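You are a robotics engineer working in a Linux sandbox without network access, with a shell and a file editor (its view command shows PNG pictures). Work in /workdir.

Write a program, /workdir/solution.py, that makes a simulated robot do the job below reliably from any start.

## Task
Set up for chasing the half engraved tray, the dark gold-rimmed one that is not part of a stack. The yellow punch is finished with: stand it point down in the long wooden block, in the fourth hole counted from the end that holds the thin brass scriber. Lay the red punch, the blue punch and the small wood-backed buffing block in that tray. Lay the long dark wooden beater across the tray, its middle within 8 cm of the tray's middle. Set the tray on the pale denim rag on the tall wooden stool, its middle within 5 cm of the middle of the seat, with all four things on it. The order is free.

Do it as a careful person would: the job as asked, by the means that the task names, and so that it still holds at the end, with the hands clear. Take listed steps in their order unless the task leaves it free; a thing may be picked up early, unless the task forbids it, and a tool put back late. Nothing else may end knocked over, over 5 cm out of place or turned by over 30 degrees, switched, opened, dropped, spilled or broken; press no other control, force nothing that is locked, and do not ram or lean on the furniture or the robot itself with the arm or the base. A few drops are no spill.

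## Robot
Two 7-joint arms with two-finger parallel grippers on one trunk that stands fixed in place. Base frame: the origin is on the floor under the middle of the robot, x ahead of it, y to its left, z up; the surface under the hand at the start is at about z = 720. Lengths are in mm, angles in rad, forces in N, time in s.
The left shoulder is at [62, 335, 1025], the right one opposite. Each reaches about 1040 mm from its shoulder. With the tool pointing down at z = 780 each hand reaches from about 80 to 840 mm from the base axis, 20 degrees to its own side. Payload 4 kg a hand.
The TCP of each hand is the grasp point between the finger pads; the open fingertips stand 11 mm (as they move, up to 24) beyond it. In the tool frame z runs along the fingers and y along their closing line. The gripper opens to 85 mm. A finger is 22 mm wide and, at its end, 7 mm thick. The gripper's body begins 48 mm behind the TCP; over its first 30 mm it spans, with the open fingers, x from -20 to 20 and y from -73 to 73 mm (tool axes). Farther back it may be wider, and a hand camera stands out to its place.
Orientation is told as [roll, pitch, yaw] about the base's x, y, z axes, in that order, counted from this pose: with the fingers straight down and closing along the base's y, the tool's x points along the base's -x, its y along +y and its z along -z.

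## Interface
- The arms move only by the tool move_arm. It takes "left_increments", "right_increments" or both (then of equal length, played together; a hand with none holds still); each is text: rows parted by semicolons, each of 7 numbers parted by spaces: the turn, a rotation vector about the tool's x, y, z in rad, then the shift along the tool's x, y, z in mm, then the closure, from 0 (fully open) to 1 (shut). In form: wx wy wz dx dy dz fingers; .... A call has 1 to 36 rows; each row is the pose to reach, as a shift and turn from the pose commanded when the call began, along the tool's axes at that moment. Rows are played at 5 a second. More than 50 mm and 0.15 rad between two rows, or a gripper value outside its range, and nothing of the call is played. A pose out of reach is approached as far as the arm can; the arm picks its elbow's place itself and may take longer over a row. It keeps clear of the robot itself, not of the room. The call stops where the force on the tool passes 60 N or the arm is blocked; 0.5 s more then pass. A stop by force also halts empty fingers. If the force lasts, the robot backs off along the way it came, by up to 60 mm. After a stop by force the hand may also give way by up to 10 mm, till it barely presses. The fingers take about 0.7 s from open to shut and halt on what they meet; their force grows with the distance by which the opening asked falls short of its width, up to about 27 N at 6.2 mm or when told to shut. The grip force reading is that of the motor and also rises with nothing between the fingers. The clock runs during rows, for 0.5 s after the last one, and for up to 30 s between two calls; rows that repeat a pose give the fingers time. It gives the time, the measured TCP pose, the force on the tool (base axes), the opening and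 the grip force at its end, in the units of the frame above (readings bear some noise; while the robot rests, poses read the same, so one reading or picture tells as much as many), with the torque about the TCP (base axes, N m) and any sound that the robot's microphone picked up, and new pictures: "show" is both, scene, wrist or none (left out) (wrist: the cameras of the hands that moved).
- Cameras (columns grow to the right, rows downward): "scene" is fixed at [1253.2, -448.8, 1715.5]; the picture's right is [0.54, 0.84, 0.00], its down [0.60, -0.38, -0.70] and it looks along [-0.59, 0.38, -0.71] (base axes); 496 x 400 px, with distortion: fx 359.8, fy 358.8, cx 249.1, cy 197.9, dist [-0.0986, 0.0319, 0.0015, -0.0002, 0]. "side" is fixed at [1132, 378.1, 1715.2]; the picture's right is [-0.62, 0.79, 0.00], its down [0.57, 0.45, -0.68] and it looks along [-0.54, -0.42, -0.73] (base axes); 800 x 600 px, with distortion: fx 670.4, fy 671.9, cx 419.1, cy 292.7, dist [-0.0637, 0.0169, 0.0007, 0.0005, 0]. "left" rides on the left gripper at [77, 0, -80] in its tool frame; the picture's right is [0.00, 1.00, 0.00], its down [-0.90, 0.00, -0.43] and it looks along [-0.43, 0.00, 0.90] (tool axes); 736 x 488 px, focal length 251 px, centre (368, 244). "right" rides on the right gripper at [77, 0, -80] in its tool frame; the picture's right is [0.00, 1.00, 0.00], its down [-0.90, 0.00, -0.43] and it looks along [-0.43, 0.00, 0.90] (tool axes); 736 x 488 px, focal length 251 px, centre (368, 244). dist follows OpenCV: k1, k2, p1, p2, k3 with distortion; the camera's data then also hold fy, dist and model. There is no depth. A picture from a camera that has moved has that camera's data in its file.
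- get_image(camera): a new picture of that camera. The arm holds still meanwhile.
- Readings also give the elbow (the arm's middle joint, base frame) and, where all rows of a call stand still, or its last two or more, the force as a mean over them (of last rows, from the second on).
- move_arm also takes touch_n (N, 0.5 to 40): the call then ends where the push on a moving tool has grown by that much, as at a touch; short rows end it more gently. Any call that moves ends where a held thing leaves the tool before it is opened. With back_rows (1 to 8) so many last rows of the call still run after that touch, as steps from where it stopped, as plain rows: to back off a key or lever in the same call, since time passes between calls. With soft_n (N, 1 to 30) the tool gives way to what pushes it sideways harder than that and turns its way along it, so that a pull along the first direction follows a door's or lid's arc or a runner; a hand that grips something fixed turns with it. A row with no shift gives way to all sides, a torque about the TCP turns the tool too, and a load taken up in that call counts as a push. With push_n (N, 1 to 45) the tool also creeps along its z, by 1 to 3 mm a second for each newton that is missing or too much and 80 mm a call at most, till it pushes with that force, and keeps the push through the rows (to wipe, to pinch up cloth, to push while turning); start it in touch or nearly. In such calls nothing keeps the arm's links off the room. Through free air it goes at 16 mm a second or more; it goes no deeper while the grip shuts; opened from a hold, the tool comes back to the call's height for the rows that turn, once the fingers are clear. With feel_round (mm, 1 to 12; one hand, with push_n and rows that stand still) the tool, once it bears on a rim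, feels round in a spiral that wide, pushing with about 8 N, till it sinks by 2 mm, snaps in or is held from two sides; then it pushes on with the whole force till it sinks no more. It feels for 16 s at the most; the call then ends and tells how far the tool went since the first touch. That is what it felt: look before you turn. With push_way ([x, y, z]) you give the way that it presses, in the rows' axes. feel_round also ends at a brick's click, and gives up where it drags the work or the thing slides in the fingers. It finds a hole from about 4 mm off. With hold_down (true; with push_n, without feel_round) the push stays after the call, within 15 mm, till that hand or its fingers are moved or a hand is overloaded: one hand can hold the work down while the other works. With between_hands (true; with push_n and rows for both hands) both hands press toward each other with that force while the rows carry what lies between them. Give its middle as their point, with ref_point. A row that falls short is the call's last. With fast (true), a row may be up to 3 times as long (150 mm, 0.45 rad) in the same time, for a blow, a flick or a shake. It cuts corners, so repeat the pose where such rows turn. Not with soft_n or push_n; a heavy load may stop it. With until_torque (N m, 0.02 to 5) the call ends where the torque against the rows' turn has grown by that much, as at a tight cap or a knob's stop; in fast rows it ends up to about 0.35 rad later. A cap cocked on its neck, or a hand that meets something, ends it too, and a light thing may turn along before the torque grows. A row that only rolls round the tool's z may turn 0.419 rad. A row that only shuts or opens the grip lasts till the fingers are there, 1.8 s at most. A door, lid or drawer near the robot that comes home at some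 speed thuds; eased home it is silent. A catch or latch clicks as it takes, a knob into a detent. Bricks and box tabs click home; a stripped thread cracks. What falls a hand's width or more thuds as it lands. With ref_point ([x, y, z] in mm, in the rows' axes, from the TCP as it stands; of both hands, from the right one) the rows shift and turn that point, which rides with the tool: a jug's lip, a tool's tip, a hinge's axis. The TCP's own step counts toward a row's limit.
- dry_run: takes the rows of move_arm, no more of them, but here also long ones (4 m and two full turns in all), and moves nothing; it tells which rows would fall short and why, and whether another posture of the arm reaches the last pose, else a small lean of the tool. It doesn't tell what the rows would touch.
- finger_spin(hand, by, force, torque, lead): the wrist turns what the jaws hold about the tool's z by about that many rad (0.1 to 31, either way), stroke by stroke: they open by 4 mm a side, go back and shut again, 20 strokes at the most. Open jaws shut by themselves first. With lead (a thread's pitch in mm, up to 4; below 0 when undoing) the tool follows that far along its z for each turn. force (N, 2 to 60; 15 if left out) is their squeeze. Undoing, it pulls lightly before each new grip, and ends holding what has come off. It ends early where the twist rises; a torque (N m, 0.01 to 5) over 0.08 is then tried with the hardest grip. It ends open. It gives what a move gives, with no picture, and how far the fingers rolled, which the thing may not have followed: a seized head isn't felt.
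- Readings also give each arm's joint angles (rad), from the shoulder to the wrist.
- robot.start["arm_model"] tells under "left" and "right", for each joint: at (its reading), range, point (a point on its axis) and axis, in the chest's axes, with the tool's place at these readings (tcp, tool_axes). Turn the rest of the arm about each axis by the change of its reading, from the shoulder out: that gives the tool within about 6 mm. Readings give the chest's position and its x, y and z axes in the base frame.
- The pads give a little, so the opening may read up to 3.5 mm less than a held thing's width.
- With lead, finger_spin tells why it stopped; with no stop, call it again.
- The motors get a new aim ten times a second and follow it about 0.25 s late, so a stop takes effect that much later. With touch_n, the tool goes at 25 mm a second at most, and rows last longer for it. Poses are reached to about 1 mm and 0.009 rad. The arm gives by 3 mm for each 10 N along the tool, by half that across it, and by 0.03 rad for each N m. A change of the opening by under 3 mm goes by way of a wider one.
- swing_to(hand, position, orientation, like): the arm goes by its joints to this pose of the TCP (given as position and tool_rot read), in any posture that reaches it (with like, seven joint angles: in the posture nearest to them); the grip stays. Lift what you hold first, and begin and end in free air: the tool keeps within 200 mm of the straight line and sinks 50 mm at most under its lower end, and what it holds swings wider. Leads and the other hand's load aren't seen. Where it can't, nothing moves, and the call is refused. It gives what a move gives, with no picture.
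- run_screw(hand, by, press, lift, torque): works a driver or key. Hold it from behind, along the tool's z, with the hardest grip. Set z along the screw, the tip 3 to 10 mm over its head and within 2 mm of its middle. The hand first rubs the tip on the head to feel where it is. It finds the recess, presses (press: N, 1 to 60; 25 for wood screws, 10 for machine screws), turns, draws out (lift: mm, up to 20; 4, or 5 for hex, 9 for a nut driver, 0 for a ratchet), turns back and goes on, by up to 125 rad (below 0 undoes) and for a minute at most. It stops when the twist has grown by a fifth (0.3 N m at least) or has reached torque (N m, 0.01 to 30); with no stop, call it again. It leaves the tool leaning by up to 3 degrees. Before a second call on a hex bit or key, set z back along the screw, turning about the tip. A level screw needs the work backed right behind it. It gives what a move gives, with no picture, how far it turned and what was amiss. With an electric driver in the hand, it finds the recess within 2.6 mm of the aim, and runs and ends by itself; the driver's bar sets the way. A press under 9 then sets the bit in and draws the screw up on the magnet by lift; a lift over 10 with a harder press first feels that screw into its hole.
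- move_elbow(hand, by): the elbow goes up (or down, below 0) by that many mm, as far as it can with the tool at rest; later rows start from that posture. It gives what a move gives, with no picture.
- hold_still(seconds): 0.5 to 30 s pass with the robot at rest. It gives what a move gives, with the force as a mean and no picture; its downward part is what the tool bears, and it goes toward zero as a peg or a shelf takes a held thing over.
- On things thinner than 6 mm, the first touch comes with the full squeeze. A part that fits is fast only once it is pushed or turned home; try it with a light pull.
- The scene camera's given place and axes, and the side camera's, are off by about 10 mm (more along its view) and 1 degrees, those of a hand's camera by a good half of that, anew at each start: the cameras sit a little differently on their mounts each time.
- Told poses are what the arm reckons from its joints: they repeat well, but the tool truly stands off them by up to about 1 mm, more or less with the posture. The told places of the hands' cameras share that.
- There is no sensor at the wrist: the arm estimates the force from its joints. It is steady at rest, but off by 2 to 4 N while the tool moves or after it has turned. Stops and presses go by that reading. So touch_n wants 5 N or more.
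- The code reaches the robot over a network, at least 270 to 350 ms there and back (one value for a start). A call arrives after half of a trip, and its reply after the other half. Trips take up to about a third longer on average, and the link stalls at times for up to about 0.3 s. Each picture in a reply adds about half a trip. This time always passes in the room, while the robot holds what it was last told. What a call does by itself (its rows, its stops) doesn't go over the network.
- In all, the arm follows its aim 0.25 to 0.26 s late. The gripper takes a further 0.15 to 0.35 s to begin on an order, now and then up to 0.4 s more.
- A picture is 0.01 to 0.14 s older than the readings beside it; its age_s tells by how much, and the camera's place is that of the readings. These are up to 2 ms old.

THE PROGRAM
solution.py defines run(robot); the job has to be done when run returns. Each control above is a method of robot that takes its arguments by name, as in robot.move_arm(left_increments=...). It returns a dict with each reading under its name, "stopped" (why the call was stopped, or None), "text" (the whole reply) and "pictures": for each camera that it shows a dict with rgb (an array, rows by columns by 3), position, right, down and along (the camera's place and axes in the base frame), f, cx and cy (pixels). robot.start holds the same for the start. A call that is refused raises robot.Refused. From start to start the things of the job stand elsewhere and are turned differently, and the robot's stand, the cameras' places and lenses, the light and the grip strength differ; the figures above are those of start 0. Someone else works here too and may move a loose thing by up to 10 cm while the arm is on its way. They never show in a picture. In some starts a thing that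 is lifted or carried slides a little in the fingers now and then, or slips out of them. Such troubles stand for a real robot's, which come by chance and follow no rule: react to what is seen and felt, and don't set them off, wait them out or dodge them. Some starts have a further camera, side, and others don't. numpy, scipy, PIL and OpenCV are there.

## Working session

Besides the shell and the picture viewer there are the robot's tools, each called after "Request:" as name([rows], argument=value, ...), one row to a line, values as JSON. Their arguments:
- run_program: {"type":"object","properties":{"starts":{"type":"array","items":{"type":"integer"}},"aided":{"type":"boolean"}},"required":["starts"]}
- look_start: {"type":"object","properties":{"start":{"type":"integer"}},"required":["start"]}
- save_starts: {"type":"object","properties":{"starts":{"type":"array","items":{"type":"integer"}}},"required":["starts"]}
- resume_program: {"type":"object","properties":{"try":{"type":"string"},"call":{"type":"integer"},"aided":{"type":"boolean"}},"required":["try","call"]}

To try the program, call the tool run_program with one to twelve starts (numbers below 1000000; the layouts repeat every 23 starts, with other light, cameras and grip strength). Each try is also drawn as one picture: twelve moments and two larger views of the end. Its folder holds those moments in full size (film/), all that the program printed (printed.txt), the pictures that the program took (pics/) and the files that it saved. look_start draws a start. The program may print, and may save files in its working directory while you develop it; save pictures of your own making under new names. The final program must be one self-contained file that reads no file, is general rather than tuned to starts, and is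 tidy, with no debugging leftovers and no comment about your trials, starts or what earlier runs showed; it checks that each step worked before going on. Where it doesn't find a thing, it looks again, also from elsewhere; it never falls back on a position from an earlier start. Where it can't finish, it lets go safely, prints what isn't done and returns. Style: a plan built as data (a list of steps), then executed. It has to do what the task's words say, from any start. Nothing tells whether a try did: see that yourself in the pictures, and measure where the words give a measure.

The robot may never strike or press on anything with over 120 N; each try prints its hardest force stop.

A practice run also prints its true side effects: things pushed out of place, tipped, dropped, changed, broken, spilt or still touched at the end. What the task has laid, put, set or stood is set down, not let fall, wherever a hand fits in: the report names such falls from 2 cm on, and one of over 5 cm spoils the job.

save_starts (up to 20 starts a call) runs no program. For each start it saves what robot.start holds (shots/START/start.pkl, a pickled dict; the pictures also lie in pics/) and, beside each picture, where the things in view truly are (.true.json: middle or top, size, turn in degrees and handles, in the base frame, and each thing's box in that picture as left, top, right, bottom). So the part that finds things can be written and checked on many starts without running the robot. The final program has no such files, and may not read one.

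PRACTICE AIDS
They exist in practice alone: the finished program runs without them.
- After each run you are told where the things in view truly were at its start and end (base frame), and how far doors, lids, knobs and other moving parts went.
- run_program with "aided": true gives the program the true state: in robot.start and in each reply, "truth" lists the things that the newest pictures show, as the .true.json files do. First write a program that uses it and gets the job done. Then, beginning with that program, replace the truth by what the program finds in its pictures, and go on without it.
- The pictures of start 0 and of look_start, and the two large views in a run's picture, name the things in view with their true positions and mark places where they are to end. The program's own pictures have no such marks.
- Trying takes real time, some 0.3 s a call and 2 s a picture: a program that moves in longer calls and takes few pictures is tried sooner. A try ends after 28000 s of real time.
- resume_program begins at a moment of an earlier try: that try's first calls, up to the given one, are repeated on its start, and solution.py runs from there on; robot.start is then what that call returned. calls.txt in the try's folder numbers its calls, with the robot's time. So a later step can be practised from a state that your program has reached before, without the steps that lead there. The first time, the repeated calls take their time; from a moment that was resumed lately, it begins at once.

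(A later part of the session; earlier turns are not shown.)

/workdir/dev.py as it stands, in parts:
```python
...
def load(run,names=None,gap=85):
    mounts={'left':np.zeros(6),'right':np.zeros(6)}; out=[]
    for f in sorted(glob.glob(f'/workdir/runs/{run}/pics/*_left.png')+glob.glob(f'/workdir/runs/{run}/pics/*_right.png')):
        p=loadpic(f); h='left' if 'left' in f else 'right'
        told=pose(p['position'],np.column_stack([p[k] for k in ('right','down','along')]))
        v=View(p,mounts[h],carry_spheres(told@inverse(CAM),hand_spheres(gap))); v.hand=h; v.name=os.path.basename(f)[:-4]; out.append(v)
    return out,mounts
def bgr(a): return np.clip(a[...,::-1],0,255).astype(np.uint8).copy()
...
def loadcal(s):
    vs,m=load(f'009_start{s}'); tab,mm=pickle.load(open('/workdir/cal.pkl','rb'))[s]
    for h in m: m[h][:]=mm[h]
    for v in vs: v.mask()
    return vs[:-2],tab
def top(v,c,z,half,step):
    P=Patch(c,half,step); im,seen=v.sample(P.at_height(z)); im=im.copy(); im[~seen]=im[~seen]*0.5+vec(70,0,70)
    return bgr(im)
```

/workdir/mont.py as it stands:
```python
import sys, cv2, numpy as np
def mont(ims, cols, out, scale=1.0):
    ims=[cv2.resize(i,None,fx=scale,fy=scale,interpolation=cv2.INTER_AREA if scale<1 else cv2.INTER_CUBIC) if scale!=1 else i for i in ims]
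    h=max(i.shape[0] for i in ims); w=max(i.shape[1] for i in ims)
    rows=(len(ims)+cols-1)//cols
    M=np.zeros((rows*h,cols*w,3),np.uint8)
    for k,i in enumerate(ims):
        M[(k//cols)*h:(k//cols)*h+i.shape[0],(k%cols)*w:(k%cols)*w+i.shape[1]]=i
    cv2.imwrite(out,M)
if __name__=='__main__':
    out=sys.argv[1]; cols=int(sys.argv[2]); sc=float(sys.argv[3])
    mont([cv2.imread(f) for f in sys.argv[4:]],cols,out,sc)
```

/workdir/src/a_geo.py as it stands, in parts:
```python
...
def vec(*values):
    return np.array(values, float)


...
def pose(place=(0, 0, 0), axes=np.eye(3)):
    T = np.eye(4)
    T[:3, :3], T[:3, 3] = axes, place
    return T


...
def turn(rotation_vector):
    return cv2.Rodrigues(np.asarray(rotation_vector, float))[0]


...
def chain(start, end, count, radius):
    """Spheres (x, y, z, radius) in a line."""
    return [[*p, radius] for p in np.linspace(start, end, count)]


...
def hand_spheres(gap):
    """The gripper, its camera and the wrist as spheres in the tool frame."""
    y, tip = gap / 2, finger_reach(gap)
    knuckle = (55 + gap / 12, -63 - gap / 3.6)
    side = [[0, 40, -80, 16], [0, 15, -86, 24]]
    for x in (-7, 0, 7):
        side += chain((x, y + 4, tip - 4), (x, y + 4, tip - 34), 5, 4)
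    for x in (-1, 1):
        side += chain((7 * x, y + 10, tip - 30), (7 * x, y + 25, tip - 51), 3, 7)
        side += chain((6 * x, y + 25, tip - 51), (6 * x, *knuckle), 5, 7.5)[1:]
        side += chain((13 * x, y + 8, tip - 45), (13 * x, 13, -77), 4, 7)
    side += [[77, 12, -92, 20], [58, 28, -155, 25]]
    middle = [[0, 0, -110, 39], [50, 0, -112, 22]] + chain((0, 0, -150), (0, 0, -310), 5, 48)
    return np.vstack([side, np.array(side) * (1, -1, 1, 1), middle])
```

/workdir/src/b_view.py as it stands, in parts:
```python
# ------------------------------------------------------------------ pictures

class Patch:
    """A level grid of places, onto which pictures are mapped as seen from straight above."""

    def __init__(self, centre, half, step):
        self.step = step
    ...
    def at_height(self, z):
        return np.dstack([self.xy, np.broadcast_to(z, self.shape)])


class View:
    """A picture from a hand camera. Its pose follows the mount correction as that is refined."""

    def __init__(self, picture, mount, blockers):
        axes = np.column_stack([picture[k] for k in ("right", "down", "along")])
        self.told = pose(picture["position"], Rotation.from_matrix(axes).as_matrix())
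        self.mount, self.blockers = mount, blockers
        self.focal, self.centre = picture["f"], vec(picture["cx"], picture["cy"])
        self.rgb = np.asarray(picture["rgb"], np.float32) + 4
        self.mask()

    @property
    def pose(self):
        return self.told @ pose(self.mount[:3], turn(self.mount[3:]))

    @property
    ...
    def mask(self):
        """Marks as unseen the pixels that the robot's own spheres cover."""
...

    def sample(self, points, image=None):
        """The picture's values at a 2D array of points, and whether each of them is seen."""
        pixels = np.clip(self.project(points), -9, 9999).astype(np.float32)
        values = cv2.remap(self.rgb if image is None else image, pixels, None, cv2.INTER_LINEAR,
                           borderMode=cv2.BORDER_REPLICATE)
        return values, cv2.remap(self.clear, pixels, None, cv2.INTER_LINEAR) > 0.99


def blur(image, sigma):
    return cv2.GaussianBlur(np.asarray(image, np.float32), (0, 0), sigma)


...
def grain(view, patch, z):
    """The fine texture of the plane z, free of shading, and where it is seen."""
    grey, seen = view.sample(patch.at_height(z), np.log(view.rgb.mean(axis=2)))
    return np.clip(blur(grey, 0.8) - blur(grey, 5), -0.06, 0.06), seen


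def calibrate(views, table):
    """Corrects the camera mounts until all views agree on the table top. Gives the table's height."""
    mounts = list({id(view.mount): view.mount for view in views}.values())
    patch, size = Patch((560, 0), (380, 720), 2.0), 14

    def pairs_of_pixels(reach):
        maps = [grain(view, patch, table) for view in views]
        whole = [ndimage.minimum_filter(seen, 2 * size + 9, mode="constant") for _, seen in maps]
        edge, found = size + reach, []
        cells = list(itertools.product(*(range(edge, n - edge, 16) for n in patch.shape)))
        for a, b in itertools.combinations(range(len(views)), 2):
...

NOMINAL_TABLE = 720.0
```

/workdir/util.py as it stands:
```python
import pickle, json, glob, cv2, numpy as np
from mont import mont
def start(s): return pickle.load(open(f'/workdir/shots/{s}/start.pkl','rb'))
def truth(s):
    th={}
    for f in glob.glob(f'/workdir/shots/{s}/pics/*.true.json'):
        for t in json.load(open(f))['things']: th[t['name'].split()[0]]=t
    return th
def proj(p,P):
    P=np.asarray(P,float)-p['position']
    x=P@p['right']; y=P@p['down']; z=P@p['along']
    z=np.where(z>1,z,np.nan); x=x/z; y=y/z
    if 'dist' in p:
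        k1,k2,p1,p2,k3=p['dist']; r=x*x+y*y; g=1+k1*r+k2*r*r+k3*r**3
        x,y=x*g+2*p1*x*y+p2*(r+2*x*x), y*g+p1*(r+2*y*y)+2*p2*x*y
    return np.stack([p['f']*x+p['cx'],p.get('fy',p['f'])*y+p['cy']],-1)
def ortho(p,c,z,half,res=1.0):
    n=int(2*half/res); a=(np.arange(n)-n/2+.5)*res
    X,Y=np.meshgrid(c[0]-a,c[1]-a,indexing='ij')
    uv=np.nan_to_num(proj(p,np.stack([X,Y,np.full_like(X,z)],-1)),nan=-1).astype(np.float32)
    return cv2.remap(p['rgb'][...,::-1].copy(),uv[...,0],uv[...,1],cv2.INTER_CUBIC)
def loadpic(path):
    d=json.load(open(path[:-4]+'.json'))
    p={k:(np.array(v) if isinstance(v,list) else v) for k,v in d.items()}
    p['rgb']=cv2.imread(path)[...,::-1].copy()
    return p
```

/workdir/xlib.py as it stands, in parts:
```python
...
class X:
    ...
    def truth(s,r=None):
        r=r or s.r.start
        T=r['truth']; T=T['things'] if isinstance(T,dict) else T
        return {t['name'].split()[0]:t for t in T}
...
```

View /workdir/v/m.png

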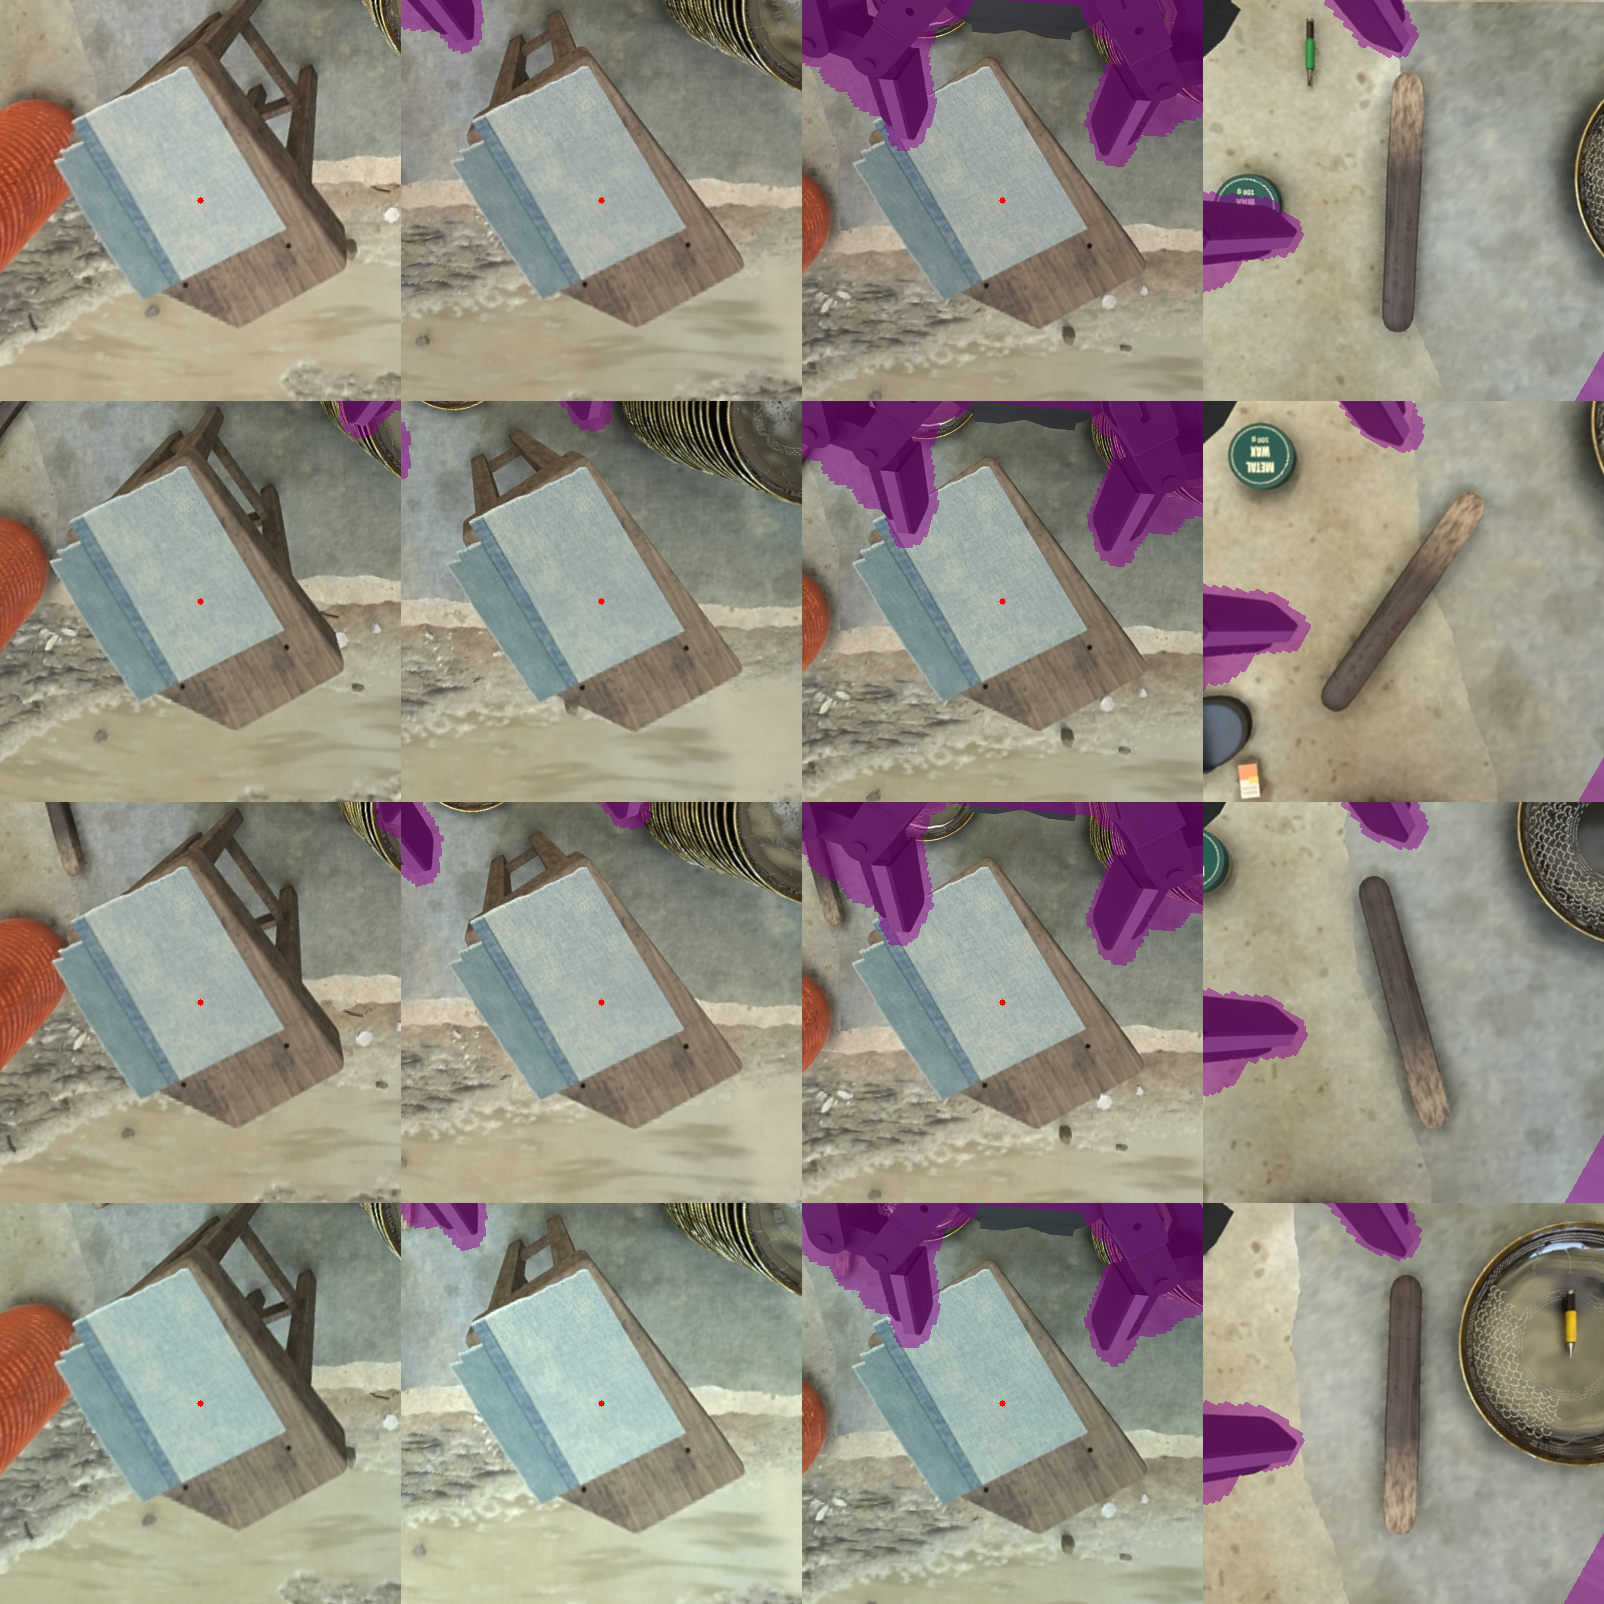

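```bash
cd /workdir; python - <<'E'
s=open('src/b_view.py').read()
s=s.replace('''class View:
    """A picture from a hand camera. Its pose follows the mount correction as that is refined."""

    def __init__(self, picture, mount, blockers):''','''def ramp(values, start, end):
    return np.clip((values - start) / (end - start), 0, 1)


# How well a pixel fits each look, from log(red / green), log(green / blue) and log brightness,
# all three counted from the table's colour.
LOOKS = {
    "yellow": lambda rg, gb, light: ramp(gb, 0.35, 0.9) * ramp(rg, 0.7, 0.45) * ramp(light, -0.9, -0.6),
    "red": lambda rg, gb, light: ramp(rg, 0.45, 1.0) * ramp(gb, 0.4, 0.1),
    "blue": lambda rg, gb, light: ramp(rg + gb, -0.45, -0.9) * ramp(light, 0.1, -0.2),
    "gold": lambda rg, gb, light: ramp(gb, 0.12, 0.5) * ramp(rg, 0.7, 0.45),
    "wood": lambda rg, gb, light: ramp(rg, 0.09, 0.17) * ramp(gb, 0.03, 0.13) * ramp(rg + gb, 0.85, 0.6),
    "brown": lambda rg, gb, light: ramp(rg - 0.35 * gb, 0.02, 0.07) * ramp(rg, 0.4, 0.25),
    "denim": lambda rg, gb, light: ramp(rg, -0.03, -0.07) * ramp(gb, -0.02, -0.07) * ramp(light, -0.4, -0.1),
    "dark": lambda rg, gb, light: ramp(light, -0.55, -1.2),
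    "light": lambda rg, gb, light: ramp(light, -0.9, 0.2),
}


@dataclass(eq=False)
class Camera:
    """What is learnt about a hand camera: its offset from the told mount, and its colour cast."""
    mount: np.ndarray = field(default_factory=lambda: np.zeros(6))
    table_colour: np.ndarray = None


class View:
    """A picture from a hand camera. Its pose follows the mount correction as that is refined."""

    def __init__(self, picture, camera, blockers):''')
s=s.replace("self.mount, self.blockers = mount, blockers","self.camera, self.blockers, self.looks = camera, blockers, {}")
s=s.replace('''        self.rgb = np.asarray(picture["rgb"], np.float32) + 4
        self.mask()
''','''        self.rgb = np.asarray(picture["rgb"], np.float32) + 4
        self.grey = np.log(self.rgb.mean(axis=2))
        self.mask()
        if camera.table_colour is None:
            colours, seen = self.sample(Patch((500, 0), (250, 500), 5).at_height(NOMINAL_TABLE), self.rgb)
            camera.table_colour = np.median(colours[seen], axis=0)
''')
s=s.replace("self.told @ pose(self.mount[:3], turn(self.mount[3:]))","self.told @ pose(self.camera.mount[:3], turn(self.camera.mount[3:]))")
s=s.replace('''    def sample(self, points, image=None):
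        """The picture's values at''','''    def look(self, name):
        if name not in self.looks:
            r, g, b = np.moveaxis(np.log(blur(self.rgb, 0.7) / self.camera.table_colour), 2, 0)
            self.looks[name] = blur(LOOKS[name](r - g, g - b, (r + g + b) / 3), 0.7)
        return self.looks[name]

    def sample(self, points, image):
        """The image's values at''')
s=s.replace('''cv2.remap(self.rgb if image is None else image, pixels, None, cv2.INTER_LINEAR,
                           borderMode=cv2.BORDER_REPLICATE)''','''cv2.remap(image, pixels, None, cv2.INTER_LINEAR, borderMode=cv2.BORDER_REPLICATE)''')
s=s.replace("np.log(view.rgb.mean(axis=2)))\n    return np.clip","view.grey)\n    return np.clip")
s=s.replace("mounts = list({id(view.mount): view.mount for view in views}.values())","mounts = [camera.mount for camera in dict.fromkeys(view.camera for view in views)]")
s=s.replace("\n\nNOMINAL_TABLE = 720.0\n","\n\n")
s=s.replace("pictures\n\nclass Patch","pictures\n\nNOMINAL_TABLE = 720.0\n\n\nclass Patch")
open('src/b_view.py','w').write(s)
s=open('src/a_geo.py').read()
s=s.replace('''    for x in (-7, 0, 7):''','''    side += chain((12, 16, -74), (-12, 16, -74), 2, 12)
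    for x in (-7, 0, 7):''')
s=s.replace("middle = [[0, 0, -110, 39],","middle = [[0, 0, -80, 21], [0, 0, -108, 40],")
open('src/a_geo.py','w').write(s)
s=open('dev.py').read()
s=s.replace("mounts={'left':np.zeros(6),'right':np.zeros(6)}; out=[]","cams={'left':Camera(),'right':Camera()}; mounts={h:c.mount for h,c in cams.items()}; out=[]").replace("View(p,mounts[h]","View(p,cams[h]").replace("v.sample(P.at_height(z))","v.sample(P.at_height(z),v.rgb)")
open('dev.py','w').write(s)
E
cat > t4.py <<'E'
from dev import *
ims=[]
for s,k,names in [(11,1,('wood','brown','gold')),(9,10,('brown','light','wood')),(14,5,('brown','denim','gold')),(0,0,('yellow','red','blue')),(5,8,('yellow','wood','dark'))]:
    vs,tab=loadcal(s); v=vs[k]
    ims.append(bgr(v.rgb))
    for n in names: ims.append(bgr(np.dstack([v.look(n)*255]*3)*v.clear[...,None]+(1-v.clear[...,None])*vec(60,0,60)))
mont(ims,4,'v/m.png',0.6)
E
python t4.py
```

```text
(no output)
```

View /workdir/v/m.png

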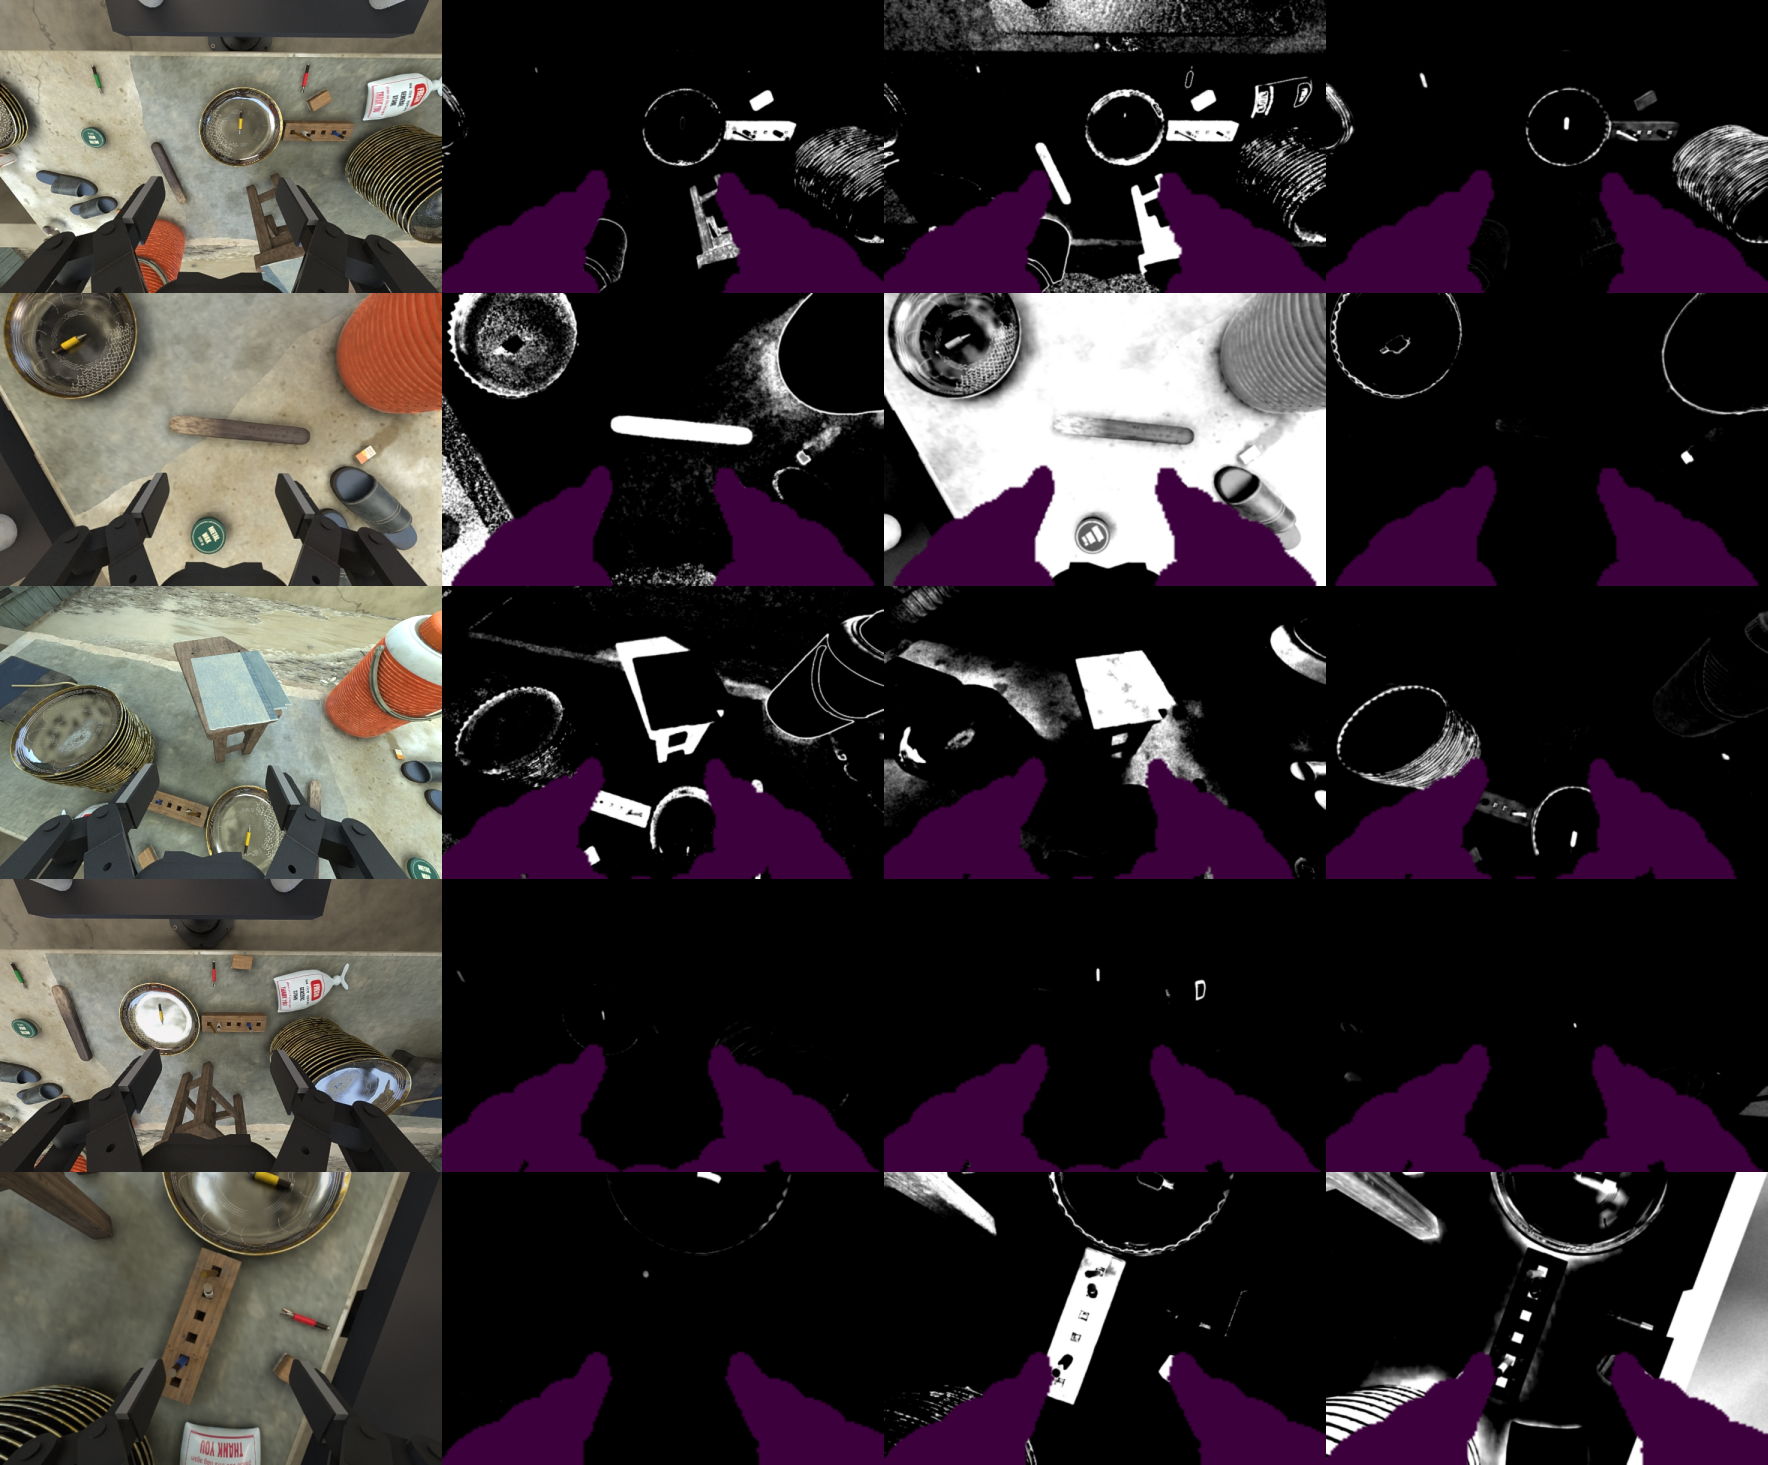

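```bash
cd /workdir; cat > t5.py <<'E'
from dev import *
ims=[]
for s in [5,9,12]:
    vs,tab=loadcal(s); T=truth(s); C=vec(*T['half']['centre'])
    for k in (0,1,2,3,5,7,8,9,10):
        im=top(vs[k],C,737.5,150,1.5); cv2.putText(im,'%d'%k,(3,15),0,0.5,(255,255,255)); ims.append(im)
mont(ims,9,'v/m.png')
E
python t5.py; python mont.py v/m2.png 3 0.8 runs/010_start14/pics/0*_left.png
```

```text
(no output)
```

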